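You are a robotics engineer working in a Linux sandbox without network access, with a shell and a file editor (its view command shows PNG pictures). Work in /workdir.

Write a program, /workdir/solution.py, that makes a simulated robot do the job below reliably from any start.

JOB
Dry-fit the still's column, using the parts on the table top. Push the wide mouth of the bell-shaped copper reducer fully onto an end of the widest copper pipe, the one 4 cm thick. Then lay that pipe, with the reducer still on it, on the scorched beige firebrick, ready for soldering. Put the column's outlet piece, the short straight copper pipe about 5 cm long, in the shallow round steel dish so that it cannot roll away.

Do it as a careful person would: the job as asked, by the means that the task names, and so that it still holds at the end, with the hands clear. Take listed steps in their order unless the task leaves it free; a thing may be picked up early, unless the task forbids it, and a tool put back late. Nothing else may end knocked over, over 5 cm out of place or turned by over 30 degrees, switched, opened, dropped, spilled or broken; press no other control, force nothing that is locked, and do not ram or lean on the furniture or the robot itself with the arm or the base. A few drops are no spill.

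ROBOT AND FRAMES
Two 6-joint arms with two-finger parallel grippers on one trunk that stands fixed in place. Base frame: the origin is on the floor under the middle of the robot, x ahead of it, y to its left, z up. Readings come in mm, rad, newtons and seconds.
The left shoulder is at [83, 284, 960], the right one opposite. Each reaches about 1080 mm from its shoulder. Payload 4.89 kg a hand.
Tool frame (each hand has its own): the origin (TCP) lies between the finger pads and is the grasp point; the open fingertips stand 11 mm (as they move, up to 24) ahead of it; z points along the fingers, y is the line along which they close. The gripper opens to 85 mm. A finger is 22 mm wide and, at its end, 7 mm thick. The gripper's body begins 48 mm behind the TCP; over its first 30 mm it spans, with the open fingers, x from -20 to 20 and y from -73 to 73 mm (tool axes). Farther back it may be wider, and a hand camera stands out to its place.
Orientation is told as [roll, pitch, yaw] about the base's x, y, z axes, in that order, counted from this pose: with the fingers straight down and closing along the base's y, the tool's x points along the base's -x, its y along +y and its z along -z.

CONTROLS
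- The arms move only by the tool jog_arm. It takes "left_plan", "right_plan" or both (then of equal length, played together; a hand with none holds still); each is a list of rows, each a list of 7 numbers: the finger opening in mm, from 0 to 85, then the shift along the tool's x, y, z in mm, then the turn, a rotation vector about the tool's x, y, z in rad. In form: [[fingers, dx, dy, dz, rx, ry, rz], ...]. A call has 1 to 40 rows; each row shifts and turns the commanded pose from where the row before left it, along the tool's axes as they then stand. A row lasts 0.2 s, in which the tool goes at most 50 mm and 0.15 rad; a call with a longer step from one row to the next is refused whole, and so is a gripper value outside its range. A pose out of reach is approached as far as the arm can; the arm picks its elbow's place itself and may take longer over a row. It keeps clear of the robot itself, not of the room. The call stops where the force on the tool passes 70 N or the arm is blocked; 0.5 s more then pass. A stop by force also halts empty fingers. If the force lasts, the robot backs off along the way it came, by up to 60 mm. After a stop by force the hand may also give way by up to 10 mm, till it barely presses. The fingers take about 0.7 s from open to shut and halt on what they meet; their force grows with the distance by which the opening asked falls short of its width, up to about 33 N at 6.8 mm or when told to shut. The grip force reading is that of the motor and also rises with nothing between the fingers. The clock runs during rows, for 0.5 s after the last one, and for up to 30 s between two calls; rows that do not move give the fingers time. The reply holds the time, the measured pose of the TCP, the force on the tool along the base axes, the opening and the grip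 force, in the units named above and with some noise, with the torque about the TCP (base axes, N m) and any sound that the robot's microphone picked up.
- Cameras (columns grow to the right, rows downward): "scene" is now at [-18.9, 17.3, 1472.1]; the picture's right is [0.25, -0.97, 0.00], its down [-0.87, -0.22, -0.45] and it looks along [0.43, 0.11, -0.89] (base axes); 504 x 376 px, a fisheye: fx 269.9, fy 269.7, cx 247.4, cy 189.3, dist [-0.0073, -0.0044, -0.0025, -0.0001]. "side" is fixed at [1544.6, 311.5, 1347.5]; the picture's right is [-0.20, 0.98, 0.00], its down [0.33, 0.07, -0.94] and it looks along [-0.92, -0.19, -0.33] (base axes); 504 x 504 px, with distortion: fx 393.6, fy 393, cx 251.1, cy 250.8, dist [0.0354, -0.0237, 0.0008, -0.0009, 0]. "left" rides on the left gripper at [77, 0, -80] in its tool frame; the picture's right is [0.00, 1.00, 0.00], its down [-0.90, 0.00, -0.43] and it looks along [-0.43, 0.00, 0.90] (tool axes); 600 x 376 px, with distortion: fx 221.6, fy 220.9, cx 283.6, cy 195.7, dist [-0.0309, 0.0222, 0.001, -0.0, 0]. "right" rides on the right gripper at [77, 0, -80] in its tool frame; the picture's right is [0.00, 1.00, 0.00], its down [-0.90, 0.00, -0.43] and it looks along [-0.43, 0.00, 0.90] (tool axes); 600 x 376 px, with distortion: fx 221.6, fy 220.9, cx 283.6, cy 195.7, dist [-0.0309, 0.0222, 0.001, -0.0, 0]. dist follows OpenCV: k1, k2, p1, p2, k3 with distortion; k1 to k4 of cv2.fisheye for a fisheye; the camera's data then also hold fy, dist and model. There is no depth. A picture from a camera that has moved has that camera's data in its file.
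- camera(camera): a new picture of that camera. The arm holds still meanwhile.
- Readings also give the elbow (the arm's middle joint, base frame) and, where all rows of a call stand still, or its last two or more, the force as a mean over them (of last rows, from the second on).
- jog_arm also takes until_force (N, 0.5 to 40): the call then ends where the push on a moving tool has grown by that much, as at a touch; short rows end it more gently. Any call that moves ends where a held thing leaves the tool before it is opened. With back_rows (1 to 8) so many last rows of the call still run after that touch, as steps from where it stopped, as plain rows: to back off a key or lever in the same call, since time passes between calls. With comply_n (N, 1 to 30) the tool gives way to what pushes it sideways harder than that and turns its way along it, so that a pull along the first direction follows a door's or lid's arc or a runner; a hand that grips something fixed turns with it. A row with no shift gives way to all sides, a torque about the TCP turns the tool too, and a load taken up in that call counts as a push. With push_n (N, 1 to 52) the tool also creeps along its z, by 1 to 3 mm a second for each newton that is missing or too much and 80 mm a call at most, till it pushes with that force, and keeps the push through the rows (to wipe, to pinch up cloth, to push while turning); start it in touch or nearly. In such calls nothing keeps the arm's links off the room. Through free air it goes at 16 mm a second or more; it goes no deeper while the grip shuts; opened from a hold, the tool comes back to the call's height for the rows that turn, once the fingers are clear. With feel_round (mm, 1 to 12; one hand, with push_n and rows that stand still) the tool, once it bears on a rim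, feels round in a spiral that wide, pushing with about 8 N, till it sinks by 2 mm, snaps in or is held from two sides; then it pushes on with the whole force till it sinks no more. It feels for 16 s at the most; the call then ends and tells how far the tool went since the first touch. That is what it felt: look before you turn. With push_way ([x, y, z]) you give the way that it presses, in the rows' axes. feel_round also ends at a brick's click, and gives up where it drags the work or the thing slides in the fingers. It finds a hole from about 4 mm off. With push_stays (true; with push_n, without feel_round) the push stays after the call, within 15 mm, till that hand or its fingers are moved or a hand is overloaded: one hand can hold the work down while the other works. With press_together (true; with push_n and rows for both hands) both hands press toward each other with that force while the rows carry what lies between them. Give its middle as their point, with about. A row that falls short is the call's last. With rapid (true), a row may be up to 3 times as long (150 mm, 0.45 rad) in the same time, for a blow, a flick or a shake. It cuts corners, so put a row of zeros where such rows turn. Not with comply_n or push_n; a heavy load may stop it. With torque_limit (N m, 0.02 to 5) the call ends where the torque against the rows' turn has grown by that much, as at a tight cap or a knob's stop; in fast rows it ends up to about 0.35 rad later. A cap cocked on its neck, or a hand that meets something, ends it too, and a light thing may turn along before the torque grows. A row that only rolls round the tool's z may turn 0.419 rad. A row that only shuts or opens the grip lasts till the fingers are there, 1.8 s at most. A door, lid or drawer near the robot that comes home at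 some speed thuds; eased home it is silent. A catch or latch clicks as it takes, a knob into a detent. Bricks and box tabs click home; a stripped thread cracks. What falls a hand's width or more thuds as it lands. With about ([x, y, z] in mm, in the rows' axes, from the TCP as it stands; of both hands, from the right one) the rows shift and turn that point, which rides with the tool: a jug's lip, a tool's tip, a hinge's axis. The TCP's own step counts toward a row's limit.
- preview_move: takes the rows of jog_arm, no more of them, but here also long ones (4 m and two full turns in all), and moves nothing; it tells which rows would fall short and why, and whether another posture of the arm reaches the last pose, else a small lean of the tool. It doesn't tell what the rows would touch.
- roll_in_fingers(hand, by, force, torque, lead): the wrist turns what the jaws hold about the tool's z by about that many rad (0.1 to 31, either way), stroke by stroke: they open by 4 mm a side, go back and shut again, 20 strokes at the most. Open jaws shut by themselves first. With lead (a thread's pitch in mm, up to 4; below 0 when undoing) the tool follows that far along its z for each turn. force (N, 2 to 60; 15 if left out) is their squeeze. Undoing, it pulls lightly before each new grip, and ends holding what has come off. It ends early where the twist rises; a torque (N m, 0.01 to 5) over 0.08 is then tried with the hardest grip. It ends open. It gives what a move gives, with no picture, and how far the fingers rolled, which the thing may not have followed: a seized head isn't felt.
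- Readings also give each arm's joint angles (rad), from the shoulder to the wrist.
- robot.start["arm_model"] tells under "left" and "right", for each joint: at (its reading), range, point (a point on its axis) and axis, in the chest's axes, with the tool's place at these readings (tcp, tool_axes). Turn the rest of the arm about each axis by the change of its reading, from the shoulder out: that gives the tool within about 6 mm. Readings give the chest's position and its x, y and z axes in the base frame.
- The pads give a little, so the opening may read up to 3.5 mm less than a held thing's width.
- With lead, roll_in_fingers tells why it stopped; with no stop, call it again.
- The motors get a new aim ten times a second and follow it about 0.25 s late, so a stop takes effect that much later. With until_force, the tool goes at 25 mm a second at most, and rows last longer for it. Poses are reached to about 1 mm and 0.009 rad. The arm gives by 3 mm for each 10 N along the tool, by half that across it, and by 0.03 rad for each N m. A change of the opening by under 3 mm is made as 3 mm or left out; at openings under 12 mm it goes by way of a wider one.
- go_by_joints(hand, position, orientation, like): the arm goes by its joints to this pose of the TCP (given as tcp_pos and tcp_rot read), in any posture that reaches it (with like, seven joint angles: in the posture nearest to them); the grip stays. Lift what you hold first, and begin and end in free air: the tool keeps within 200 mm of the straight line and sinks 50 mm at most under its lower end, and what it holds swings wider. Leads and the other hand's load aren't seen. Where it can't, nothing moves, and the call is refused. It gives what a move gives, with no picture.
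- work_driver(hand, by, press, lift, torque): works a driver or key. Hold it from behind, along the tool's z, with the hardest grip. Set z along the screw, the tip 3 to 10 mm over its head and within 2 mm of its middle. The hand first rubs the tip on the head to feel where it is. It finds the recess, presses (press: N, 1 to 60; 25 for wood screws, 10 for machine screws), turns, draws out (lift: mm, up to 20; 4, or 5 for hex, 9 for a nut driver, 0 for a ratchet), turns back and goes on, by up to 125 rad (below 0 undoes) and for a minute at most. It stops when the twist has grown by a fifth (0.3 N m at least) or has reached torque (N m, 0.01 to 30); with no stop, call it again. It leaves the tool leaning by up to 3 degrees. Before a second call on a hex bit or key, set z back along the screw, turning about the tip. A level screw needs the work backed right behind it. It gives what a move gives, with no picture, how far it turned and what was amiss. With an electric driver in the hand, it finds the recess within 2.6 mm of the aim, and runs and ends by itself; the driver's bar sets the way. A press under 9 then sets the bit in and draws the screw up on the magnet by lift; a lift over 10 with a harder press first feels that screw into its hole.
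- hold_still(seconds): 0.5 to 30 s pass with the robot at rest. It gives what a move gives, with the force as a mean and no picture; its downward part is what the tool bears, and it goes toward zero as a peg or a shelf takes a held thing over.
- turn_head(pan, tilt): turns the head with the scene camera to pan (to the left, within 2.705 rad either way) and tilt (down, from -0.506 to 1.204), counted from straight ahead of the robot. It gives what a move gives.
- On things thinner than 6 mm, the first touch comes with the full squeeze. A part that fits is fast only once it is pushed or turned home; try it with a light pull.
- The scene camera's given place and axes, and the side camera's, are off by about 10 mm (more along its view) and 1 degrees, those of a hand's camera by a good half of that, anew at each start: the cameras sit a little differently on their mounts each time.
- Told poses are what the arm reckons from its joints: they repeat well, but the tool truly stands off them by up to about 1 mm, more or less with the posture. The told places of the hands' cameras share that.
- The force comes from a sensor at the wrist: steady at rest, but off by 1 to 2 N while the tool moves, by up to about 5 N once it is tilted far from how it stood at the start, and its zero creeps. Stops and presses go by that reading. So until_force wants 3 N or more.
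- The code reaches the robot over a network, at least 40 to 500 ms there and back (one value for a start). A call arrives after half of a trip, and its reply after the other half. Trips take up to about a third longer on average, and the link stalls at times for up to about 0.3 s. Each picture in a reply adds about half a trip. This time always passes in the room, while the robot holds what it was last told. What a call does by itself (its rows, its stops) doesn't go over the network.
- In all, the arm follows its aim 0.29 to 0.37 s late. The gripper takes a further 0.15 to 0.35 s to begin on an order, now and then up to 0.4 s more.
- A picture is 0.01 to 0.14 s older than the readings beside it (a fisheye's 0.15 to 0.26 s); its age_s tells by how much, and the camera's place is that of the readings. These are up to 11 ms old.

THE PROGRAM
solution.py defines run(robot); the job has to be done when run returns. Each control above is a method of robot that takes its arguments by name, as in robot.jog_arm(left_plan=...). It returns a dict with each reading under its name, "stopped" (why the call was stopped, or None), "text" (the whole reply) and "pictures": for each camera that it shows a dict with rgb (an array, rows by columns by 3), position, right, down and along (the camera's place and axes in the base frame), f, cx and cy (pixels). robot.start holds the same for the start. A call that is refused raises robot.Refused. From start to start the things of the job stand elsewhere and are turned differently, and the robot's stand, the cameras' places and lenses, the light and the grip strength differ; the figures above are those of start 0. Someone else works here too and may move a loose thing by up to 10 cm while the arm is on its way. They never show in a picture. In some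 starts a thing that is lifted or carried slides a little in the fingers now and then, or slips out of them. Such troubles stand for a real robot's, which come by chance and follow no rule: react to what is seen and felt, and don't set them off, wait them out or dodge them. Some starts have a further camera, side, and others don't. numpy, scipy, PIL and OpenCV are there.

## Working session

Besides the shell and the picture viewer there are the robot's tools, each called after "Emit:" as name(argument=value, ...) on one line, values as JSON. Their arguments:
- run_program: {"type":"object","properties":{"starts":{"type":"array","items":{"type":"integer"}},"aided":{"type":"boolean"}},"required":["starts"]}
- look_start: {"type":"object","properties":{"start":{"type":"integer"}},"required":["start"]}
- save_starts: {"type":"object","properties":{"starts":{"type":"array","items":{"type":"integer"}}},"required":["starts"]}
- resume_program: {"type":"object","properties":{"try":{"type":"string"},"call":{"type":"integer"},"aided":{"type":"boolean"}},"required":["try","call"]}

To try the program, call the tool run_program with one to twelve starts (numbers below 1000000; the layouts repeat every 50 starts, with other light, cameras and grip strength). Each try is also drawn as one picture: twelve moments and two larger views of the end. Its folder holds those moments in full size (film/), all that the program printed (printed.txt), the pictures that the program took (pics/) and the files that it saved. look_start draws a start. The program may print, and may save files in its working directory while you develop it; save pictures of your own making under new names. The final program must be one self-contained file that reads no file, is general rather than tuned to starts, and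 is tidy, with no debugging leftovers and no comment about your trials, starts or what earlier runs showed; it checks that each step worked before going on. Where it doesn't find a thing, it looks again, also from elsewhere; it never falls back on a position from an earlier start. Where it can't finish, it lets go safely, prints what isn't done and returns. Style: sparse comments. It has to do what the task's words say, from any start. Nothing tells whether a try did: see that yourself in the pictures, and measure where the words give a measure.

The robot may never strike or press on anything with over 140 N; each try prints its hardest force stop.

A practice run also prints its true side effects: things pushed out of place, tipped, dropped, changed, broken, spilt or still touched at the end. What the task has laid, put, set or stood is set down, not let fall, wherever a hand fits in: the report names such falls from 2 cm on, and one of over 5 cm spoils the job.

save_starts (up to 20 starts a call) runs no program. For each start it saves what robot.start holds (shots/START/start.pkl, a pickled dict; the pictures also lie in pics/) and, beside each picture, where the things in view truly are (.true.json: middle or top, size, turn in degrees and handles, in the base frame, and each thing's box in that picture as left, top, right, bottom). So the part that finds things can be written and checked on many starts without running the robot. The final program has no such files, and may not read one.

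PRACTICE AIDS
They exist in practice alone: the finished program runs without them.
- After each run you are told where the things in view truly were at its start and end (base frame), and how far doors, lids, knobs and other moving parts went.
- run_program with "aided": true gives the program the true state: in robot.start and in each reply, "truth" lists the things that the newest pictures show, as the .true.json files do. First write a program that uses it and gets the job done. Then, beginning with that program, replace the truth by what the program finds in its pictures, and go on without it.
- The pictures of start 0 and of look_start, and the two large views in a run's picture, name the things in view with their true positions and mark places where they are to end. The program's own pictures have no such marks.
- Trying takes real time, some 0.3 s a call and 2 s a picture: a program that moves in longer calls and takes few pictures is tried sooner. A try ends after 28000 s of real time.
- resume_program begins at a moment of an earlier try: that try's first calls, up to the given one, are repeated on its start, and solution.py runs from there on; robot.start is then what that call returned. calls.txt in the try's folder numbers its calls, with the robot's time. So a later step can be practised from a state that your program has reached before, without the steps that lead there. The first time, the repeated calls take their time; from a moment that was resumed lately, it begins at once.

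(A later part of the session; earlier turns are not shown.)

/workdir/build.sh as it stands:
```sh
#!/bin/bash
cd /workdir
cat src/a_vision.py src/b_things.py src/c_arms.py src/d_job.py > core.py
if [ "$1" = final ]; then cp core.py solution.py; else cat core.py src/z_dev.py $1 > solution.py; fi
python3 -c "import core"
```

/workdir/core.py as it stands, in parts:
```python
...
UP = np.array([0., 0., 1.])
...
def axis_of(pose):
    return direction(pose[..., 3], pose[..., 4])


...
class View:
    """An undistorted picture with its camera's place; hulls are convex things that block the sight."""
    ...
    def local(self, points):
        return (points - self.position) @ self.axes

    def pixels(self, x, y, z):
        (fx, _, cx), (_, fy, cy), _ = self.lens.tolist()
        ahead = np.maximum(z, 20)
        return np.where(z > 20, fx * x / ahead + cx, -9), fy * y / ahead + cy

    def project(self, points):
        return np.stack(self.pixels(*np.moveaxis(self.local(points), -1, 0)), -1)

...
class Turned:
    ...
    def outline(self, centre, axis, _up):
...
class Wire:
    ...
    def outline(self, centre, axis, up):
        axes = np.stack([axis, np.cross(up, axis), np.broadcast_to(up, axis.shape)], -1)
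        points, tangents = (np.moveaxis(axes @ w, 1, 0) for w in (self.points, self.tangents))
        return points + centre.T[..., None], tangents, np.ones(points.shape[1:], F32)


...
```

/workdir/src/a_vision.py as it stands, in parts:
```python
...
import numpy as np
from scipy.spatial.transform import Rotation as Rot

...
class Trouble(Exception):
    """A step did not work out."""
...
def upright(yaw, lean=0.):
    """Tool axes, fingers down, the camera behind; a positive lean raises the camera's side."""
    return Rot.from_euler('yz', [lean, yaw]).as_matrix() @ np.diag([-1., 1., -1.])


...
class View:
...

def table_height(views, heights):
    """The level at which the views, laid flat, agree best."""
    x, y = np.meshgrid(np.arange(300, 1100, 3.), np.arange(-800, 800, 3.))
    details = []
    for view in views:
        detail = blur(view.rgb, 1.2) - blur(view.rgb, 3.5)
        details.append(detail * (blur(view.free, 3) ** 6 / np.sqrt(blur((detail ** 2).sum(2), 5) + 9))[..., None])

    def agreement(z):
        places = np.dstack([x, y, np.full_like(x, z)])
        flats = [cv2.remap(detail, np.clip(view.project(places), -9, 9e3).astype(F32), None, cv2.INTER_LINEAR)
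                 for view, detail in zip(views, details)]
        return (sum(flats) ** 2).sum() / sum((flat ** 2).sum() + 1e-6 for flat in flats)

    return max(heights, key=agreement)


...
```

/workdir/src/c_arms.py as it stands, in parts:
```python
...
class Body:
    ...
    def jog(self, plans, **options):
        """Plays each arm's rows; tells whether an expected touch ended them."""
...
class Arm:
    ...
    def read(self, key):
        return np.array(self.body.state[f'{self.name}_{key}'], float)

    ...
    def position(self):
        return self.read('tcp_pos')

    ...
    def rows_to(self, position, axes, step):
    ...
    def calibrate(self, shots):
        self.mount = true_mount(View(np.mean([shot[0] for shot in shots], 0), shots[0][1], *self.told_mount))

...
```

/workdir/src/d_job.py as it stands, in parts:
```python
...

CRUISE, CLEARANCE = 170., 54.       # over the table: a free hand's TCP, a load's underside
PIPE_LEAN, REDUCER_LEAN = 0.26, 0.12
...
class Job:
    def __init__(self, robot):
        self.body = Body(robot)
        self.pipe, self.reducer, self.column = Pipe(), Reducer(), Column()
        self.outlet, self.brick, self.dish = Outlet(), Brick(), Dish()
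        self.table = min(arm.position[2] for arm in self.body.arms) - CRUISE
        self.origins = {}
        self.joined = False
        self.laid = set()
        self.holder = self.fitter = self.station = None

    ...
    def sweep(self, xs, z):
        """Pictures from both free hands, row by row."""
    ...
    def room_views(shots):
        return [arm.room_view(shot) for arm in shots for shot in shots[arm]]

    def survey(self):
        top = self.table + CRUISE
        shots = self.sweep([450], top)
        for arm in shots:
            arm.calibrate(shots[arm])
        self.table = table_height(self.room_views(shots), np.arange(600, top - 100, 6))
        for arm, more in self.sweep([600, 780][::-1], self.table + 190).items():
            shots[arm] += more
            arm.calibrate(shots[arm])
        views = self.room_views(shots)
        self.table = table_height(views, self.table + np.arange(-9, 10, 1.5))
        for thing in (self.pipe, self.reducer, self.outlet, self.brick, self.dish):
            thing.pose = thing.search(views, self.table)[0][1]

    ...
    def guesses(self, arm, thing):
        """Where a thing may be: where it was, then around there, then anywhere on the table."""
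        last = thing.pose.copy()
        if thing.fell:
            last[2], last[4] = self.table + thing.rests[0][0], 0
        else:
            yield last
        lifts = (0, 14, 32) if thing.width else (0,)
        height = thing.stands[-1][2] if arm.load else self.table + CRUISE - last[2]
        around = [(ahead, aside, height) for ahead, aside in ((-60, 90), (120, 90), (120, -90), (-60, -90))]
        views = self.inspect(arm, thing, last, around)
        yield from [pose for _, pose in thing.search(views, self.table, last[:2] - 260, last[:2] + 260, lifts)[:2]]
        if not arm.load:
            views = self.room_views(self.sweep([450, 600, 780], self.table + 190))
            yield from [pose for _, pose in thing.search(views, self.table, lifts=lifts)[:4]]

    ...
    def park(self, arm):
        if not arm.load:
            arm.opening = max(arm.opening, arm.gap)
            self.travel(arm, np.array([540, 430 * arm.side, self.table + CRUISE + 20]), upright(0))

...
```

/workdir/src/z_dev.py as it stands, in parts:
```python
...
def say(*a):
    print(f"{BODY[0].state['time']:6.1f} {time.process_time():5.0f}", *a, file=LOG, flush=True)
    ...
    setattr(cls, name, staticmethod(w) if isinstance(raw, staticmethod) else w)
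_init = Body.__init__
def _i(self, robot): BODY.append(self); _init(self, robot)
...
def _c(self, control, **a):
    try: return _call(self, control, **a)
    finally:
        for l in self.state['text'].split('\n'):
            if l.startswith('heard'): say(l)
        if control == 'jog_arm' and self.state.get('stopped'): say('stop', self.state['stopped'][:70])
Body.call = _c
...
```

```bash
cd /workdir && cat > recs.py <<'EOF'
import pickle, numpy as np, cv2, core as C
np.set_printoptions(suppress=True, precision=2, linewidth=200)
def load(run): return pickle.load(open(f'runs/{run}/rec.pkl','rb'))
def view(r, mount=None):
    lens,pos,axes,hulls = r['rest']; m = mount or r['mount']
    return C.View(r['rgb'].astype(np.float32), lens, pos+axes@m[0], axes@m[1], [pos+h@axes.T for h in hulls])
def hview(r, mount=None):
    return C.View(r['rgb'].astype(np.float32), r['rest'][0], *(mount or r['mount']))
def draw(v, shape, pose, im=None, col=(0,255,0), s=2):
    if im is None: im = cv2.resize(np.clip(v.rgb,0,255).astype(np.uint8), None, fx=s, fy=s, interpolation=cv2.INTER_CUBIC)
    pose=np.atleast_2d(pose)
    loc = v.local(pose[:,:3]), C.axis_of(pose)@v.axes, C.UP@v.axes
    p,t,w = shape.outline(*(x.astype(np.float32) for x in loc))
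    u,vv = v.pixels(*p)
    for a,b,ww in zip(u[0],vv[0],w[0]):
        if ww>0: cv2.circle(im,(int((a+.5)*s),int((b+.5)*s)),1,col,-1)
    return im
def save(ims,out,cols=2,scale=1):
    while len(ims)%cols: ims.append(np.zeros_like(ims[0]))
    m=np.vstack([np.hstack(ims[i:i+cols]) for i in range(0,len(ims),cols)])
    if scale!=1: m=cv2.resize(m,None,fx=scale,fy=scale,interpolation=cv2.INTER_AREA)
    cv2.imwrite(out,m[...,::-1])
EOF
cat > t7.py <<'EOF'
from recs import *
R=load('012_start0')
vs=[view(r) for r in R]
x, y = np.meshgrid(np.arange(300, 1100, 3.), np.arange(-800, 800, 3.))
blur=C.blur
details=[]
for v in vs:
    d = blur(v.rgb, 1.2) - blur(v.rgb, 3.5)
    details.append(d * (blur(v.free, 3) ** 6 / np.sqrt(blur((d ** 2).sum(2), 5) + 9))[..., None])
def flats(z):
    places = np.dstack([x, y, np.full_like(x, z)])
    return [cv2.remap(d, np.clip(v.project(places), -9, 9e3).astype(np.float32), None, cv2.INTER_LINEAR) for v,d in zip(vs,details)]
for z in range(600,1070,10):
    f=flats(z); print(z, round(float((sum(f)**2).sum()/sum((a**2).sum() for a in f)),3), end=' | ')
save([r['rgb'] for r in R],'tmp/a.png')
print(R[0]['mount'])
EOF
python3 t7.py
```

```text
600 1.343 | 610 1.315 | 620 1.312 | 630 1.31 | 640 1.303 | 650 1.289 | 660 1.285 | 670 1.294 | 680 1.278 | 690 1.283 | 700 1.32 | 710 1.309 | 720 1.28 | 730 1.252 | 740 1.262 | 750 1.237 | 760 1.244 | 770 1.221 | 780 1.209 | 790 1.215 | 800 1.187 | 810 1.202 | 820 1.179 | 830 1.199 | 840 1.201 | 850 1.191 | 860 1.195 | 870 1.215 | 880 1.279 | 890 1.267 | 900 1.229 | 910 1.188 | 920 1.171 | 930 1.143 | 940 1.113 | 950 1.114 | 960 1.092 | 970 1.089 | 980 1.101 | 990 1.083 | 1000 1.064 | 1010 1.051 | 1020 1.053 | 1030 1.039 | 1040 1.038 | 1050 1.037 | 1060 1.036 | (array([ 76.1,   0.2, -79.5]), array([[ 0.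  , -0.9 , -0.43],
       [ 1.  ,  0.  ,  0.  ],
       [-0.  , -0.43,  0.9 ]]))
```

View /workdir/tmp/a.png

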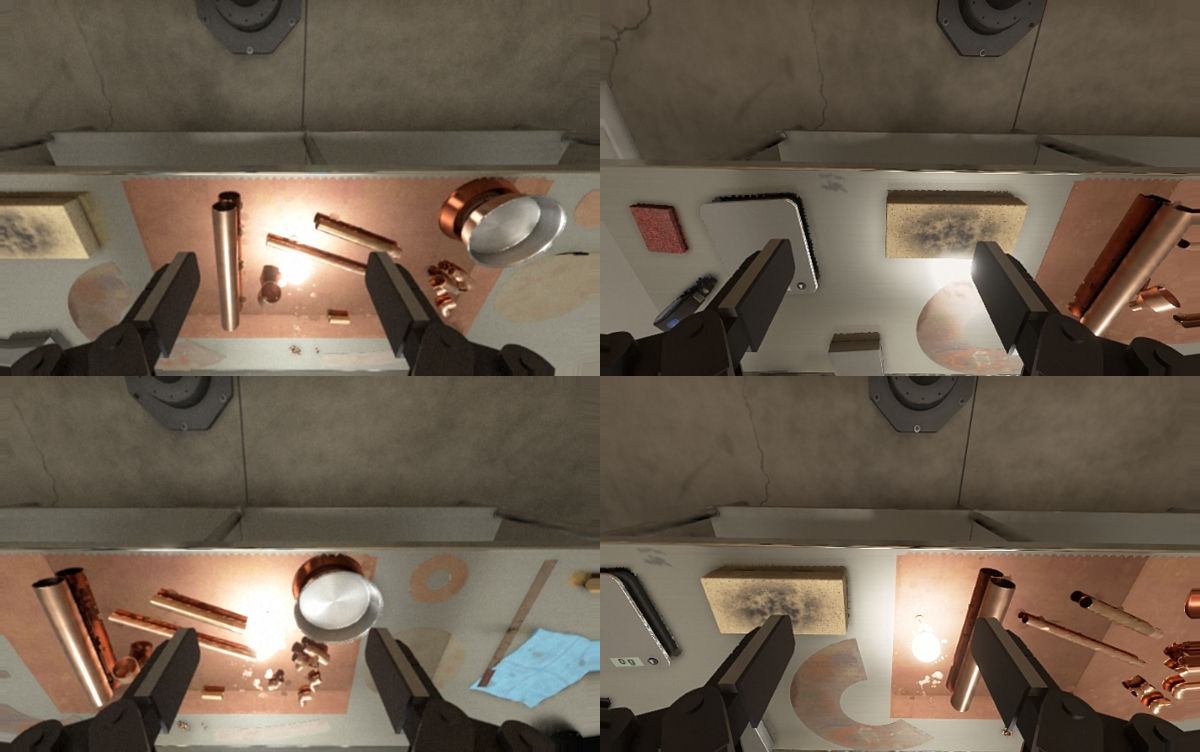

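```bash
cd /workdir && python3 - <<'EOF'
import re
def sub(path, a, b):
    s=open(path).read(); assert s.count(a)==1, (path,a,s.count(a)); open(path,'w').write(s.replace(a,b))
sub('src/a_vision.py','''def table_height(views, heights):
    """The level at which the views, laid flat, agree best."""''','''def table_height(views, low, high):
    """The level at which the agreement of the views, laid flat, peaks."""''')
sub('src/a_vision.py','''    return max(heights, key=agreement)
''','''    heights = np.arange(low, high, 6.)
    scores = np.array([agreement(z) for z in heights])
    peak = heights[np.argmax(scores - gaussian_filter1d(scores, 4, mode='nearest'))]
    return max(peak + np.arange(-6, 7, 1.5), key=agreement)
''')
sub('src/a_vision.py','from scipy.spatial','from scipy.ndimage import gaussian_filter1d\nfrom scipy.spatial')
sub('src/d_job.py','''        top = self.table + CRUISE
        shots = self.sweep([450], top)
        for arm in shots:
            arm.calibrate(shots[arm])
        self.table = table_height(self.room_views(shots), np.arange(600, top - 100, 6))
        for arm, more in self.sweep([600, 780][::-1], self.table + 190).items():
            shots[arm] += more
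            arm.calibrate(shots[arm])
        views = self.room_views(shots)
        self.table = table_height(views, self.table + np.arange(-9, 10, 1.5))
''','''        shots = self.sweep([480, 660], self.top)
        for arm in shots:
            arm.calibrate(shots[arm])
        self.table = table_height(self.room_views(shots), 600, self.top - 100)
        drop = min(self.table + OVERVIEW - self.top, 0)
        if self.body.jog({arm: arm.rows_to(arm.position + drop * UP, upright(0), 5) for arm in shots}, until_force=10):
            self.table = self.top - CRUISE
            raise Trouble('the table is higher than it looked')
        for arm, more in self.sweep([780, 600], self.table + OVERVIEW).items():
            shots[arm] += more
            arm.calibrate(shots[arm])
        views = self.room_views(shots)
        self.table = table_height(views, self.table - 30, self.table + 31)
''')
sub('src/d_job.py','''        self.table = min(arm.position[2] for arm in self.body.arms) - CRUISE
''','''        self.top = min(arm.position[2] for arm in self.body.arms)
        self.table = self.top - CRUISE
''')
sub('src/d_job.py','''CRUISE, CLEARANCE = 170., 54.       # over the table: a free hand's TCP, a load's underside''','''OVERVIEW, CRUISE = 190., 170.       # a free hand's TCP over the table
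CLEARANCE = 54.                     # a load's underside over the table''')
sub('src/d_job.py','self.sweep([450, 600, 780], self.table + 190)','self.sweep([450, 600, 780], self.table + OVERVIEW)')
sub('src/d_job.py','''            arm.opening = max(arm.opening, arm.gap)
''','')
sub('src/d_job.py','self.table + CRUISE + 20]','self.table + OVERVIEW]')
sub('src/z_dev.py','''        if control == 'jog_arm' and self.state.get('stopped')''','''        if control == 'jog_arm' and sys.exc_info()[0] is None and self.state.get('stopped')''')
sub('src/z_dev.py','import pickle,','import sys, pickle,')
sub('src/z_dev.py','''_init = Body''','''_th = table_height
def table_height(*a):
    r = _th(*a); say('table', r); return r
_init = Body''')
EOF
cat > sub.py <<'EOF'
def sub(path, a, b):
    path = {'a':'src/a_vision.py','b':'src/b_things.py','c':'src/c_arms.py','d':'src/d_job.py','z':'src/z_dev.py'}.get(path, path)
    s=open(path).read(); assert s.count(a)==1, (path,a,s.count(a)); open(path,'w').write(s.replace(a,b))
EOF
./build.sh
```

```text
(no output)
```

Emit:
run_program(starts=[0])

```text
start 0: the program ran to its end; ended at 708 s after 474 calls; force stops 0; side effects: firebrick was pushed out of place; picture: runs/013_start0/film.png
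truly, at the start (base frame, mm): wide copper pipe middle [703.0, 38.0, 911.0], turned -94.0 degrees; firebrick top [600.0, -330.0, 922.0], turned 90.0 degrees; short copper pipe middle [864.0, 280.0, 898.0], turned -5.0 degrees; steel parts dish middle [595.0, 541.0, 912.0], turned 83.0 degrees; medium copper pipe middle [626.0, 292.0, 901.0], turned -23.0 degrees; 29 cm thin copper pipe middle [688.0, 254.0, 898.0], turned -22.0 degrees; eighth bend of the large copper sheet middle [727.0, 354.0, 890.0], turned to -0.0 degrees (shut 0.0, open 45.0); ninth bend of the large copper sheet middle [727.0, 411.0, 890.0], turned to -0.0 degrees (shut 0.0, open 45.0); seventh bend of the large copper sheet middle [727.0, 298.0, 890.0], turned to 0.0 degrees (shut 0.0, open 45.0); tenth bend of the large copper sheet middle [727.0, 468.0, 890.0], turned to -0.0 degrees (shut 0.0, open 45.0); copper tee middle [726.0, 513.0, 909.0], turned -40.0 degrees; copper tee middle [752.0, 492.0, 902.0], turned -35.0 degrees; large copper sheet middle [727.0, 241.0, 890.0], turned 90.0 degrees; eleventh bend of the large copper sheet middle [727.0, 525.0, 890.0], turned to -0.0 degrees (shut 0.0, open 45.0); sixth bend of the large copper sheet middle [728.0, 184.0, 890.0], turned to 0.0 degrees (shut 0.0, open 45.0); shallow copper elbow middle [817.0, 433.0, 900.0], turned -158.0 degrees
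truly, at the end (base frame, mm): wide copper pipe middle [629.0, -289.0, 912.0], turned -2.0 degrees; firebrick top [549.0, -326.0, 922.0], turned 88.0 degrees; short copper pipe middle [864.0, 280.0, 898.0], turned -5.0 degrees; steel parts dish middle [595.0, 541.0, 912.0], turned 83.0 degrees; copper reducer coupling middle [623.0, -449.0, 913.0], turned -2.0 degrees; firebrick middle [549.0, -326.0, 906.0], turned 88.0 degrees; medium copper pipe middle [626.0, 292.0, 901.0], turned -23.0 degrees; ninth bend of the large copper sheet middle [727.0, 411.0, 890.0], turned to -0.0 degrees (shut 0.0, open 45.0); copper tee middle [726.0, 513.0, 909.0], turned -40.0 degrees; tenth bend of the large copper sheet middle [727.0, 468.0, 890.0], turned to -0.0 degrees (shut 0.0, open 45.0); eighth bend of the large copper sheet middle [727.0, 354.0, 890.0], turned to -0.0 degrees (shut 0.0, open 45.0); copper tee middle [752.0, 492.0, 902.0], turned -35.0 degrees; eleventh bend of the large copper sheet middle [727.0, 525.0, 890.0], turned to -0.0 degrees (shut 0.0, open 45.0); 29 cm thin copper pipe middle [688.0, 254.0, 898.0], turned -22.0 degrees; seventh bend of the large copper sheet middle [727.0, 298.0, 890.0], turned to 0.0 degrees (shut 0.0, open 45.0); twelfth bend of the large copper sheet middle [727.0, 581.0, 890.0], turned to -0.0 degrees (shut 0.0, open 45.0)
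truly, parts that move: eighth bend of the large copper sheet turns from 0 (shut) to 45 (open) degrees: -0 at the start, -0 to -0 on the way, -0 at the end; ninth bend of the large copper sheet turns from 0 (shut) to 45 (open) degrees: -0 at the start, -0 to -0 on the way, -0 at the end; seventh bend of the large copper sheet turns from 0 (shut) to 45 (open) degrees: 0 at the start, 0 to 0 on the way, 0 at the end; tenth bend of the large copper sheet turns from 0 (shut) to 45 (open) degrees: -0 at the start, -0 to -0 on the way, -0 at the end; eleventh bend of the large copper sheet turns from 0 (shut) to 45 (open) degrees: -0 at the start, -0 to -0 on the way, -0 at the end; sixth bend of the large copper sheet turns from 0 (shut) to 45 (open) degrees: 0 at the start, 0 to 0 on the way, 0 at the end; fifth bend of the large copper sheet turns from 0 (shut) to 45 (open) degrees: -0 at the start, -0 to -0 on the way, -0 at the end; fourth bend of the large copper sheet turns from 0 (shut) to 45 (open) degrees: -0 at the start, -0 to -0 on the way, -0 at the end
TROUBLE 300.6 locate the firebrick was not found
TROUBLE 317.5 locate the pipe with the reducer slipped out of the fingers
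TROUBLE 377.6 locate the pipe with the reducer slipped out of the fingers
TROUBLE 410.9 locate the pipe with the reducer slipped out of the fingers
TROUBLE 485.7 pick the pipe with the reducer could not be picked up
TROUBLE 541.1 pick the pipe with the reducer could not be picked up
TROUBLE 570.8 locate the left hand fell 32 mm short
TROUBLE 590.4 locate the left hand fell 35 mm short
TROUBLE 632.4 locate the left hand fell 34 mm short
TROUBLE 652.8 locate the left hand fell 47 mm short
TROUBLE 679.7 locate the left hand fell 54 mm short
TROUBLE 699.4 locate the left hand fell 34 mm short
Not done: lay the pipe with the reducer on the firebrick (the pipe with the reducer could not be picked up).
Not done: put the short pipe in the dish (the left hand fell 34 mm short).
```

```bash
cd /workdir && grep -v '  shot' runs/013_start0/log.txt | cut -c1-230 | head -130
```

```text
  12.4     7 table 888.0
  36.3    11 table 888.0
  36.3    20 search -> ((0.34,[703.8, 37.7, 909.8, 176.1, 0.1]),(0.34,[703.8, 37.7, 909.8, -4.0, -0.1])) wide pipe
  36.3    28 search -> ((0.35,[774.6, 113.5, 908.8, 161.3, 19.8]),(0.21,[743.3, -628.7, 905.7, 95.0, -1.2])) reducer
  36.3    31 search -> ((0.23,[741.0, -668.8, 910.9, 94.0, 0.4]),(0.14,[854.7, 283.6, 892.5, 79.0, -5.1])) short pipe
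  36.3    35 search -> ((0.67,[600.2, -330.5, 904.9, 89.6, 0.0]),(0.67,[600.2, -330.6, 905.0, 89.6, 0.0])) firebrick
  36.3    37 search -> ((0.43,[590.3, 540.2, 913.7, 0.0, 90.0]),(0.17,[987.8, -521.2, 912.4, 0.0, 90.0])) dish
  36.3    37 survey -> None table 888.0 mounts ['[79.65, 0.66, -75.38]', '[69.74, 0.27, -71.83]']
  36.3    37 finger_room right wide pipe reducer -> 47.38 
  36.3    37 finger_room left reducer wide pipe -> 29.40 
  79.2    37 settle wide pipe 0.49 [704.4, 37.0, 910.6, 175.5, -0.2] [0.58, 0.61, 0.54, 0.4]
  79.2    37 locate right wide pipe -> (.,.) [704.4, 37.0, 910.6, 175.5, -0.2]
  82.4    37 still_there right wide pipe -> True 
  86.8    37 feel_to right [713.37, 36.32, 915.6] 5 -> False [712.2, 36.1, 916.5] F [-0.8, -0.7, 0.2]
  86.8    38 still_there right wide pipe -> True 
  88.5    38 rest right -> [-0.7, -1.0, 0.4] 
  93.4    38 lift right wide pipe -> True gap 40.4 gf 32.5 F [-1.1, -0.9, -4.5] T [0.14, -0.17, -0.01]
  93.4    38 pick right wide pipe -> None 
 105.4    38 settle reducer 0.48 [773.5, 114.3, 911.3, 160.9, 20.0] [0.52, 0.5, 0.59, 0.43]
 105.4    38 locate left reducer -> (.,.) [773.5, 114.3, 911.3, 160.9, 20.0]
 107.6    38 still_there left reducer -> True 
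 112.0    38 feel_to left [758.36, 119.55, 919.14] 5 -> False [757.9, 120.0, 919.4] F [-0.3, 0.6, 0.4]
 112.0    38 still_there left reducer -> True 
 113.7    38 rest left -> [-0.5, 0.4, 0.3] 
 118.8    38 lift left reducer -> True gap 44.0 gf 32.2 F [0.0, 0.4, -1.8] T [-0.05, 0.02, 0.01]
 118.8    38 pick left reducer -> None 
 119.8    38 see_load right ((.,.)) -> True [9.1, 0.2, 2.8, -179.5, 15.1]
 119.8    38 see_load left ((.,.)) -> True [-18.9, -0.0, 4.7, -0.3, -8.1]
 127.7    39 find_pipe_end -> ([703.31, -57.81, 963.17],[-0.01, 1.0, -0.01]) 
 129.7    39 see_load left ((.,.)) -> True [-18.8, 0.5, 3.3, -1.2, -5.8]
 129.7    39 find_pipe_end -> ([703.29, -57.81, 963.02],[-0.01, 1.0, -0.01]) 
 129.7    39 line_up -> ([703.29, -57.81, 963.02],[-0.01, 1.0, -0.01]) 
 131.8    39 rest left -> [0.0, -0.5, 0.1] 
 136.1    39 rest left -> [-0.4, 0.3, -0.1] 
 138.4    39 press -> None [691.9, -45.5, 964.0] F [-0.5, 2.5, -0.5]
 142.9    39 press -> None [700.5, -47.1, 964.7] F [-3.4, 3.6, 0.2]
 148.2    39 press -> None [700.6, -58.6, 964.5] F [3.4, 1.1, 0.0]
 148.2    39 depth -> 15.72 
 151.1    39 press -> None [701.0, -65.8, 964.4] F [4.1, 4.8, -0.7]
 151.1    39 depth -> 22.92 
 152.2    39 hook_on [703.29, -57.81, 963.02] [-0.01, 1.0, -0.01] 1 -> True 
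 154.9    39 press -> None [703.9, -74.4, 963.9] F [0.1, 14.8, 0.0]
 154.9    39 depth -> 31.54 
 157.6    39 heard: snap
 157.6    39 press -> None [704.4, -78.1, 963.4] F [1.0, 21.3, -0.7]
 159.3    39 depth -> 28.32 
 162.0    39 rest left -> [1.9, -3.3, 0.5] 
 163.1    39 push_home [703.29, -57.81, 963.02] [-0.01, 1.0, -0.01] [0.0, -0.5, 0.1] -> False 
 163.1    39 depth -> 27.23 
 166.8    39 heard: pop
 166.8    39 see_load right ((.,.)) -> True [9.4, 0.2, 2.6, 180.5, 15.0]
 166.8    39 see_load left ((.,.)) -> True [-19.0, -0.2, 4.7, 0.0, -8.0]
 170.8    40 find_pipe_end -> ([703.32, -57.82, 962.42],[-0.0, 1.0, -0.02]) 
 172.8    40 see_load left ((.,.)) -> True [-19.0, 0.3, 3.5, -1.0, -5.4]
 172.8    40 find_pipe_end -> ([703.18, -57.79, 962.25],[-0.01, 1.0, -0.02]) 
 172.8    40 line_up -> ([703.18, -57.79, 962.25],[-0.01, 1.0, -0.02]) 
 175.2    40 rest left -> [0.4, -0.4, -0.3] 
 180.3    40 rest left -> [-0.2, -0.4, -0.4] 
 182.5    40 press -> None [715.3, -46.3, 963.0] F [-0.2, 2.7, -1.1]
 187.1    40 press -> None [705.8, -46.8, 964.1] F [2.6, 3.7, 0.4]
 192.4    40 press -> None [704.8, -52.2, 963.8] F [-1.8, 3.3, 1.3]
 192.4    40 depth -> 9.22 
 195.2    40 press -> None [705.2, -55.0, 963.5] F [-1.9, 6.6, 0.9]
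 195.2    40 depth -> 12.01 
 195.2    40 hook_on [703.18, -57.79, 962.25] [-0.01, 1.0, -0.02] -1 -> False 
 195.2    40 depth -> 12.01 
 198.2    41 see_load right ((.,.)) -> True [9.7, 0.2, 2.6, 180.6, 14.7]
 198.2    41 see_load left ((.,.)) -> True [-18.7, 0.0, 6.0, -0.4, -10.6]
 202.3    41 find_pipe_end -> ([703.21, -58.0, 963.41],[-0.0, 1.0, -0.01]) 
 204.2    41 see_load left ((.,.)) -> True [-18.8, 0.1, 5.7, -0.6, -8.9]
 204.2    41 find_pipe_end -> ([703.58, -57.7, 962.72],[-0.01, 1.0, -0.02]) 
 204.2    41 line_up -> ([703.58, -57.7, 962.72],[-0.01, 1.0, -0.02]) 
 206.2    41 rest left -> [0.2, 0.0, 0.2] 
 210.3    42 rest left -> [-0.2, -0.1, -0.1] 
 212.6    42 press -> None [692.0, -44.4, 967.4] F [-0.2, 2.3, -1.3]
 217.1    42 press -> None [701.1, -47.0, 967.3] F [-4.6, 3.4, 0.6]
 222.3    42 press -> None [700.8, -59.0, 967.6] F [2.7, 1.1, -0.1]
 222.3    42 depth -> 15.84 
 225.2    42 press -> None [700.6, -68.1, 967.8] F [3.3, 3.1, -0.8]
 225.2    42 depth -> 24.93 
 226.3    42 hook_on [703.58, -57.7, 965.22] [-0.01, 1.0, -0.02] 1 -> True 
 228.9    42 press -> None [703.8, -75.0, 967.5] F [0.0, 15.0, -0.7]
 228.9    42 depth -> 31.89 
 231.6    42 heard: snap
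 231.6    42 press -> None [704.2, -78.4, 966.5] F [-0.7, 21.5, 0.2]
 233.3    42 depth -> 28.45 
 235.9    42 rest left -> [1.7, -4.0, -1.1] 
 237.2    42 push_home [703.58, -57.7, 962.72] [-0.01, 1.0, -0.02] [0.2, 0.0, 0.2] -> True 
 240.6    42 join -> None 
 249.7    42 settle firebrick 0.19 [599.8, -328.2, 904.5, 89.8, 0.0] [0.38, 0.4, 0.0, 0.49, 0.0]
 249.7    42 search -> ((0.19,[599.9, -320.1, 904.4, 89.7, 0.0]),(0.17,[599.7, -364.8, 904.5, 89.7, 0.0])) firebrick
 254.5    42 settle firebrick 0.19 [599.7, -315.5, 904.5, 89.7, 0.0] [0.37, 0.4, 0.0, 0.47, 0.0]
 254.5    43 search -> ((0.19,[599.8, -309.0, 904.5, 89.8, 0.0]),(0.17,[599.5, -361.8, 904.5, 89.7, 0.0])) firebrick
 259.4    43 settle firebrick 0.19 [599.7, -306.2, 904.6, 89.7, 0.0] [0.37, 0.41, 0.0, 0.46, 0.0]
 259.4    44 search -> ((0.20,[599.6, -327.1, 904.6, 89.7, 0.0]),(0.19,[600.1, -264.0, 904.6, 89.6, 0.0])) firebrick
 271.4    45 search -> ((0.43,[600.1, -329.5, 905.3, 90.0, 0.0]),(0.18,[623.8, -274.0, 907.4, 179.9, 0.0])) firebrick
 276.8    45 settle firebrick 0.20 [599.8, -323.8, 904.3, 89.6, 0.0] [0.4, 0.4, 0.0, 0.52, 0.0]
 276.8    46 search -> ((0.20,[599.8, -319.6, 904.3, 89.6, 0.0]),(0.18,[599.5, -371.8, 904.3, 89.6, 0.0])) firebrick
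 281.6    46 settle firebrick 0.18 [599.9, -326.9, 904.7, 89.3, 0.0] [0.37, 0.5, 0.0, 0.35, 0.07]
 281.6    46 search -> ((0.18,[600.5, -281.4, 904.8, 89.3, 0.0]),(0.17,[713.6, -304.0, 905.7, 89.4, 0.0])) firebrick
 286.4    46 settle firebrick 0.18 [600.1, -294.4, 904.2, 89.3, 0.0] [0.35, 0.43, 0.0, 0.36, 0.29]
 286.4    47 search -> ((0.20,[599.7, -329.5, 904.2, 89.3, 0.0]),(0.17,[600.7, -247.8, 904.2, 89.3, 0.0])) firebrick
 293.5    47 settle firebrick 0.07 [614.1, -271.0, 902.0, 179.7, 0.0] [0.14, 0.32, 0.05, 0.04, 0.0]
 293.5    48 search -> ((0.19,[598.5, -330.1, 905.4, 89.9, 0.0]),(0.14,[545.0, -270.3, 901.3, 179.7, 0.0])) firebrick
 300.6    48 settle firebrick 0.15 [600.2, -340.6, 904.9, 89.3, 0.0] [0.3, 0.4, 0.0, 0.32, 0.0]
 300.6    48 search -> ((0.15,[599.7, -370.9, 904.9, 89.3, 0.0]),(0.14,[462.8, -343.6, 902.0, 89.3, 0.0])) firebrick
 300.6    48 TROUBLE in locate the firebrick was not found
 306.4    49 settle firebrick 0.15 [599.4, -338.9, 905.4, 89.9, 0.0] [0.31, 0.53, 0.0, 0.11, 0.0]
 306.4    49 search -> ((0.19,[599.8, -425.1, 905.3, 90.3, 0.0]),(0.17,[600.4, -345.1, 904.4, 89.8, 0.0])) firebrick
 312.2    49 settle firebrick 0.14 [599.8, -440.8, 904.1, 89.4, 0.0] [0.28, 0.27, 0.0, 0.36, 0.0]
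 312.2    50 search -> ((0.18,[601.3, -329.7, 904.0, 89.2, 0.0]),(0.15,[576.4, -450.2, 901.4, 89.4, 0.0])) firebrick
 317.5    50 TROUBLE in locate the pipe with the reducer slipped out of the fingers
 335.3    53 search -> ((0.43,[758.4, -354.8, 913.0, -97.2, 0.3]),(0.43,[758.3, -354.8, 913.0, -97.2, 0.3])) pipe with the reducer
 347.2    54 settle pipe with the reducer 0.43 [757.9, -354.5, 912.7, -97.1, 0.5] [0.49, 0.55, 0.45, 0.37]
 347.2    54 locate right pipe with the reducer -> (.,.) [757.9, -354.5, 912.7, -97.1, 0.5]
 349.4    54 still_there right pipe with the reducer -> True 
 353.9    54 feel_to right [754.14, -384.28, 916.97] 5 -> False [753.8, -384.3, 915.6] F [-0.9, -0.4, 0.6]
 353.9    54 still_there right pipe with the reducer -> False 
 362.1    54 settle pipe with the reducer 0.44 [758.0, -354.5, 913.4, -97.2, 0.6] [0.52, 0.56, 0.61, 0.36]
 362.1    54 locate right pipe with the reducer -> (.,.) [758.0, -354.5, 913.4, -97.2, 0.6]
 364.7    54 still_there right pipe with the reducer -> True 
 369.2    54 feel_to right [754.28, -384.27, 917.73] 5 -> False [754.8, -384.3, 918.5] F [-1.0, -0.3, 0.7]
 369.2    54 still_there right pipe with the reducer -> True 
 370.9    54 rest right -> [-1.0, -0.3, 0.7] 
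 375.7    54 lift right pipe with the reducer -> True gap 40.8 gf 32.5 F [-1.0, -0.7, -4.5] T [0.09, -0.14, -0.01]
 375.7    54 pick right pipe with the reducer -> None 
 377.6    54 TROUBLE in locate the pipe with the reducer slipped out of the fingers
 387.4    58 search -> ((0.38,[654.3, -288.7, 911.6, -92.3, 0.2]),(0.38,[654.3, -288.7, 911.6, -92.3, 0.2])) pipe with the reducer
 397.1    58 settle pipe with the reducer 0.32 [654.1, -289.5, 911.7, -92.1, 0.6] [0.44, 0.52, 0.19, 0.36]
 397.1    58 locate right pipe with the reducer -> (.,.) [654.1, -289.5, 911.7, -92.1, 0.6]
```

View /workdir/runs/013_start0/film.png

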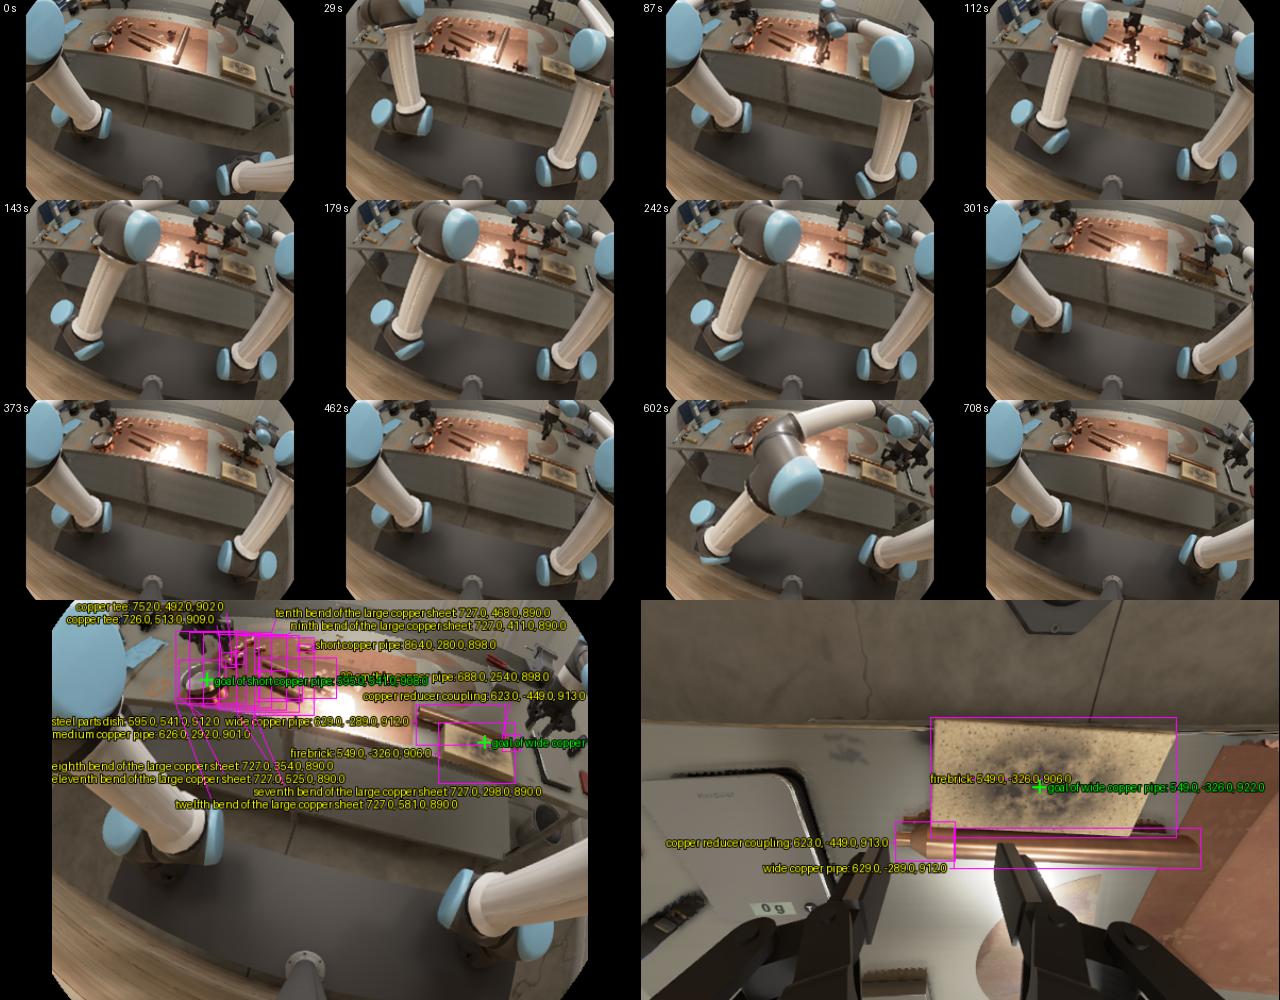

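```bash
cd /workdir && awk '$1>238 && $1<420' runs/013_start0/log.txt | grep -v 'settle firebrick\|search' | cut -c1-200; awk '$1>485 && $1<600' runs/013_start0/log.txt | cut -c1-200 | grep -v 'shot' | tail -22; cat runs/013_start0/printed.txt | tail -5
```

```text
 240.6    42 join -> None 
 247.7    42   shot 41 right [690.4, -311.2, 969.4]
 249.7    42   shot 42 right [600.7, -310.3, 968.4]
 252.4    42   shot 43 right [689.7, -299.5, 968.6]
 254.5    42   shot 44 right [599.9, -300.9, 968.9]
 257.2    43   shot 45 right [690.3, -289.0, 968.5]
 259.4    43   shot 46 right [599.6, -289.5, 969.1]
 262.4    44   shot 47 right [509.5, -389.3, 968.8]
 265.6    44   shot 48 right [512.2, -210.0, 968.7]
 268.5    44   shot 49 right [690.5, -210.8, 969.2]
 271.4    44   shot 50 right [689.3, -391.6, 969.2]
 274.7    45   shot 51 right [690.2, -309.5, 970.0]
 276.8    45   shot 52 right [599.4, -309.1, 969.6]
 279.5    46   shot 53 right [510.5, -298.9, 968.6]
 281.6    46   shot 54 right [600.2, -299.9, 967.9]
 284.3    46   shot 55 right [511.0, -259.2, 968.2]
 286.4    46   shot 56 right [600.9, -262.3, 968.6]
 291.4    47   shot 57 right [643.4, -184.4, 971.1]
 293.5    47   shot 58 right [643.6, -274.0, 972.0]
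 298.5    48   shot 59 right [687.8, -350.3, 969.1]
 300.6    48   shot 60 right [598.7, -349.5, 970.3]
 300.6    48 TROUBLE in locate the firebrick was not found
 304.4    48   shot 61 right [510.4, -350.2, 968.7]
 306.4    48   shot 62 right [599.5, -349.8, 968.9]
 310.2    49   shot 63 right [689.5, -444.9, 969.2]
 312.2    49   shot 64 right [599.9, -445.1, 971.2]
 315.5    50   shot 65 right [690.3, -350.5, 964.8]
 317.5    50 TROUBLE in locate the pipe with the reducer slipped out of the fingers
 328.6    50   shot 66 right [710.5, -441.8, 1058.3]
 330.8    50   shot 67 right [711.5, -262.0, 1057.3]
 333.1    50   shot 68 right [532.3, -261.5, 1058.1]
 335.3    50   shot 69 right [529.6, -440.7, 1058.7]
 341.8    53   shot 70 right [687.8, -431.3, 1053.0]
 344.5    53   shot 71 right [820.9, -251.4, 1052.5]
 347.2    53   shot 72 right [761.2, -345.4, 1033.3]
 347.2    54 settle pipe with the reducer 0.43 [757.9, -354.5, 912.7, -97.1, 0.5] [0.49, 0.55, 0.45, 0.37]
 347.2    54 locate right pipe with the reducer -> (.,.) [757.9, -354.5, 912.7, -97.1, 0.5]
 349.4    54   shot 73 right [753.8, -384.2, 962.7]
 349.4    54 still_there right pipe with the reducer -> True 
 353.9    54 feel_to right [754.14, -384.28, 916.97] 5 -> False [753.8, -384.3, 915.6] F [-0.9, -0.4, 0.6]
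 353.9    54   shot 74 right [753.8, -384.3, 915.6]
 353.9    54 still_there right pipe with the reducer -> False 
 357.6    54   shot 75 right [688.2, -431.6, 1053.0]
 360.1    54   shot 76 right [819.8, -250.5, 1052.0]
 362.1    54   shot 77 right [760.0, -345.4, 1032.4]
 362.1    54 settle pipe with the reducer 0.44 [758.0, -354.5, 913.4, -97.2, 0.6] [0.52, 0.56, 0.61, 0.36]
 362.1    54 locate right pipe with the reducer -> (.,.) [758.0, -354.5, 913.4, -97.2, 0.6]
 364.7    54   shot 78 right [754.8, -384.1, 962.9]
 364.7    54 still_there right pipe with the reducer -> True 
 369.2    54 feel_to right [754.28, -384.27, 917.73] 5 -> False [754.8, -384.3, 918.5] F [-1.0, -0.3, 0.7]
 369.2    54   shot 79 right [754.8, -384.3, 918.5]
 369.2    54 still_there right pipe with the reducer -> True 
 370.9    54 rest right -> [-1.0, -0.3, 0.7] 
 375.7    54 lift right pipe with the reducer -> True gap 40.8 gf 32.5 F [-1.0, -0.7, -4.5] T [0.09, -0.14, -0.01]
 375.7    54 pick right pipe with the reducer -> None 
 377.6    54 TROUBLE in locate the pipe with the reducer slipped out of the fingers
 380.3    54   shot 80 right [778.1, -381.8, 1057.5]
 382.6    54   shot 81 right [779.6, -201.4, 1057.4]
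 385.0    54   shot 82 right [600.0, -200.3, 1057.3]
 387.4    55   shot 83 right [599.1, -380.1, 1057.5]
 392.6    58   shot 84 right [591.4, -371.0, 1051.5]
 395.2    58   shot 85 right [708.8, -180.6, 1051.9]
 397.1    58   shot 86 right [654.4, -279.3, 1031.7]
 397.1    58 settle pipe with the reducer 0.32 [654.1, -289.5, 911.7, -92.1, 0.6] [0.44, 0.52, 0.19, 0.36]
 397.1    58 locate right pipe with the reducer -> (.,.) [654.1, -289.5, 911.7, -92.1, 0.6]
 399.2    58   shot 87 right [652.8, -319.1, 960.7]
 399.2    58 still_there right pipe with the reducer -> True 
 403.4    58 feel_to right [653.01, -319.52, 916.05] 5 -> False [653.1, -319.3, 915.7] F [-0.6, -0.7, 0.5]
 403.4    58   shot 88 right [653.1, -319.3, 915.7]
 403.4    59 still_there right pipe with the reducer -> True 
 405.2    59 rest right -> [-0.3, -0.7, 0.8] 
 410.1    59 lift right pipe with the reducer -> True gap 41.2 gf 0.1 F [-0.9, -0.3, 0.3] T [0.04, -0.12, 0.0]
 410.1    59 pick right pipe with the reducer -> None 
 410.9    59 TROUBLE in locate the pipe with the reducer slipped out of the fingers
 413.7    59   shot 89 right [564.6, -385.6, 1057.8]
 416.1    59   shot 90 right [572.1, -204.1, 1057.7]
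 418.4    59   shot 91 right [751.9, -214.0, 1057.4]
 519.9    67 locate right pipe with the reducer -> (.,.) [629.8, -287.7, 909.5, -92.7, -0.1]
 522.0    67 still_there right pipe with the reducer -> True 
 524.7    67 stop stopped in row 8 (right hand): the force on the tool changed by as muc
 524.7    67 feel_to right [628.38, -317.66, 913.48] 5 -> True [628.6, -317.7, 943.1] F [-1.1, -0.3, 1.2]
 534.4    68 settle pipe with the reducer 0.37 [629.5, -288.0, 910.1, -92.6, -0.1] [0.44, 0.5, 0.29, 0.43]
 534.4    68 locate right pipe with the reducer -> (.,.) [629.5, -288.0, 910.1, -92.6, -0.1]
 536.5    68 still_there right pipe with the reducer -> True 
 539.5    68 stop stopped in row 9 (right hand): the force on the tool changed by as muc
 539.5    68 feel_to right [628.13, -317.94, 914.03] 5 -> True [628.1, -317.6, 942.7] F [-0.8, 0.3, 1.9]
 541.1    68 TROUBLE in pick the pipe with the reducer could not be picked up
 541.1    68 put_back left -> None 
 542.2    68 put_back right -> None 
 557.3    68 settle short pipe 0.00 [738.1, -667.2, 910.9, 90.7, 0.4] [0.0, 0.0, 0.0, 0.0]
 557.3    68 search -> ((0.08,[571.0, -568.5, 894.7, 13.1, 3.2]),(0.03,[631.9, -527.4, 894.6, 91.8, 2.6])) short pipe
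 565.1    70 search -> ((0.14,[546.6, -599.2, 922.9, 91.1, 0.6]),(0.12,[622.0, -425.0, 929.3, 154.1, 11.9])) short pipe
 570.8    70 TROUBLE in locate the left hand fell 32 mm short
 576.7    70 settle short pipe 0.00 [738.3, -671.1, 910.9, 94.3, 0.4] [0.0, 0.0, 0.0, 0.0]
 576.7    71 search -> ((0.05,[573.8, -562.0, 897.0, 13.4, 3.1]),(0.04,[570.3, -565.1, 895.7, 4.1, -0.7])) short pipe
 584.5    72 search -> ((0.17,[547.6, -601.2, 921.9, 90.6, -0.7]),(0.16,[625.0, -494.5, 892.7, 109.9, 7.1])) short pipe
 590.4    72 TROUBLE in locate the left hand fell 35 mm short
 596.4    72 settle short pipe 0.00 [744.6, -668.4, 910.9, 101.2, 0.4] [0.0, 0.0, 0.0, 0.0]
 596.4    73 search -> ((0.13,[573.3, -569.3, 893.9, 163.0, 7.4]),(0.12,[570.0, -565.9, 895.6, 23.7, 5.9])) short pipe
TROUBLE 652.8 locate the left hand fell 47 mm short
TROUBLE 679.7 locate the left hand fell 54 mm short
TROUBLE 699.4 locate the left hand fell 34 mm short
Not done: lay the pipe with the reducer on the firebrick (the pipe with the reducer could not be picked up).
Not done: put the short pipe in the dish (the left hand fell 34 mm short).
```

```bash
cd /workdir && cat > t8.py <<'EOF'
import sys
from recs import *
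R=load(sys.argv[1]); ids=[int(a) for a in sys.argv[2].split(',')]
ims=[]
for i in ids:
    im=R[i]['rgb'].copy(); cv2.putText(im,f"{i} t={R[i]['t']}",(5,18),0,0.6,(255,255,0),2); ims.append(im)
save(ims,'tmp/a.png',3 if len(ims)>4 else 2, 0.8 if len(ims)>4 else 1)
EOF
python3 t8.py 013_start0 41,42,52,60,62,64,65,79,88; grep -n 'heard' runs/013_start0/log.txt; awk '$2>308 && $2<412' runs/013_start0/calls.txt | head -5
```

```text
75: 157.6    39 heard: snap
81: 166.8    39 heard: pop
125: 231.6    42 heard: snap
174 310.2 s jog_arm
175 310.4 s camera
176 312.2 s jog_arm
177 312.5 s camera
178 315.5 s jog_arm
```

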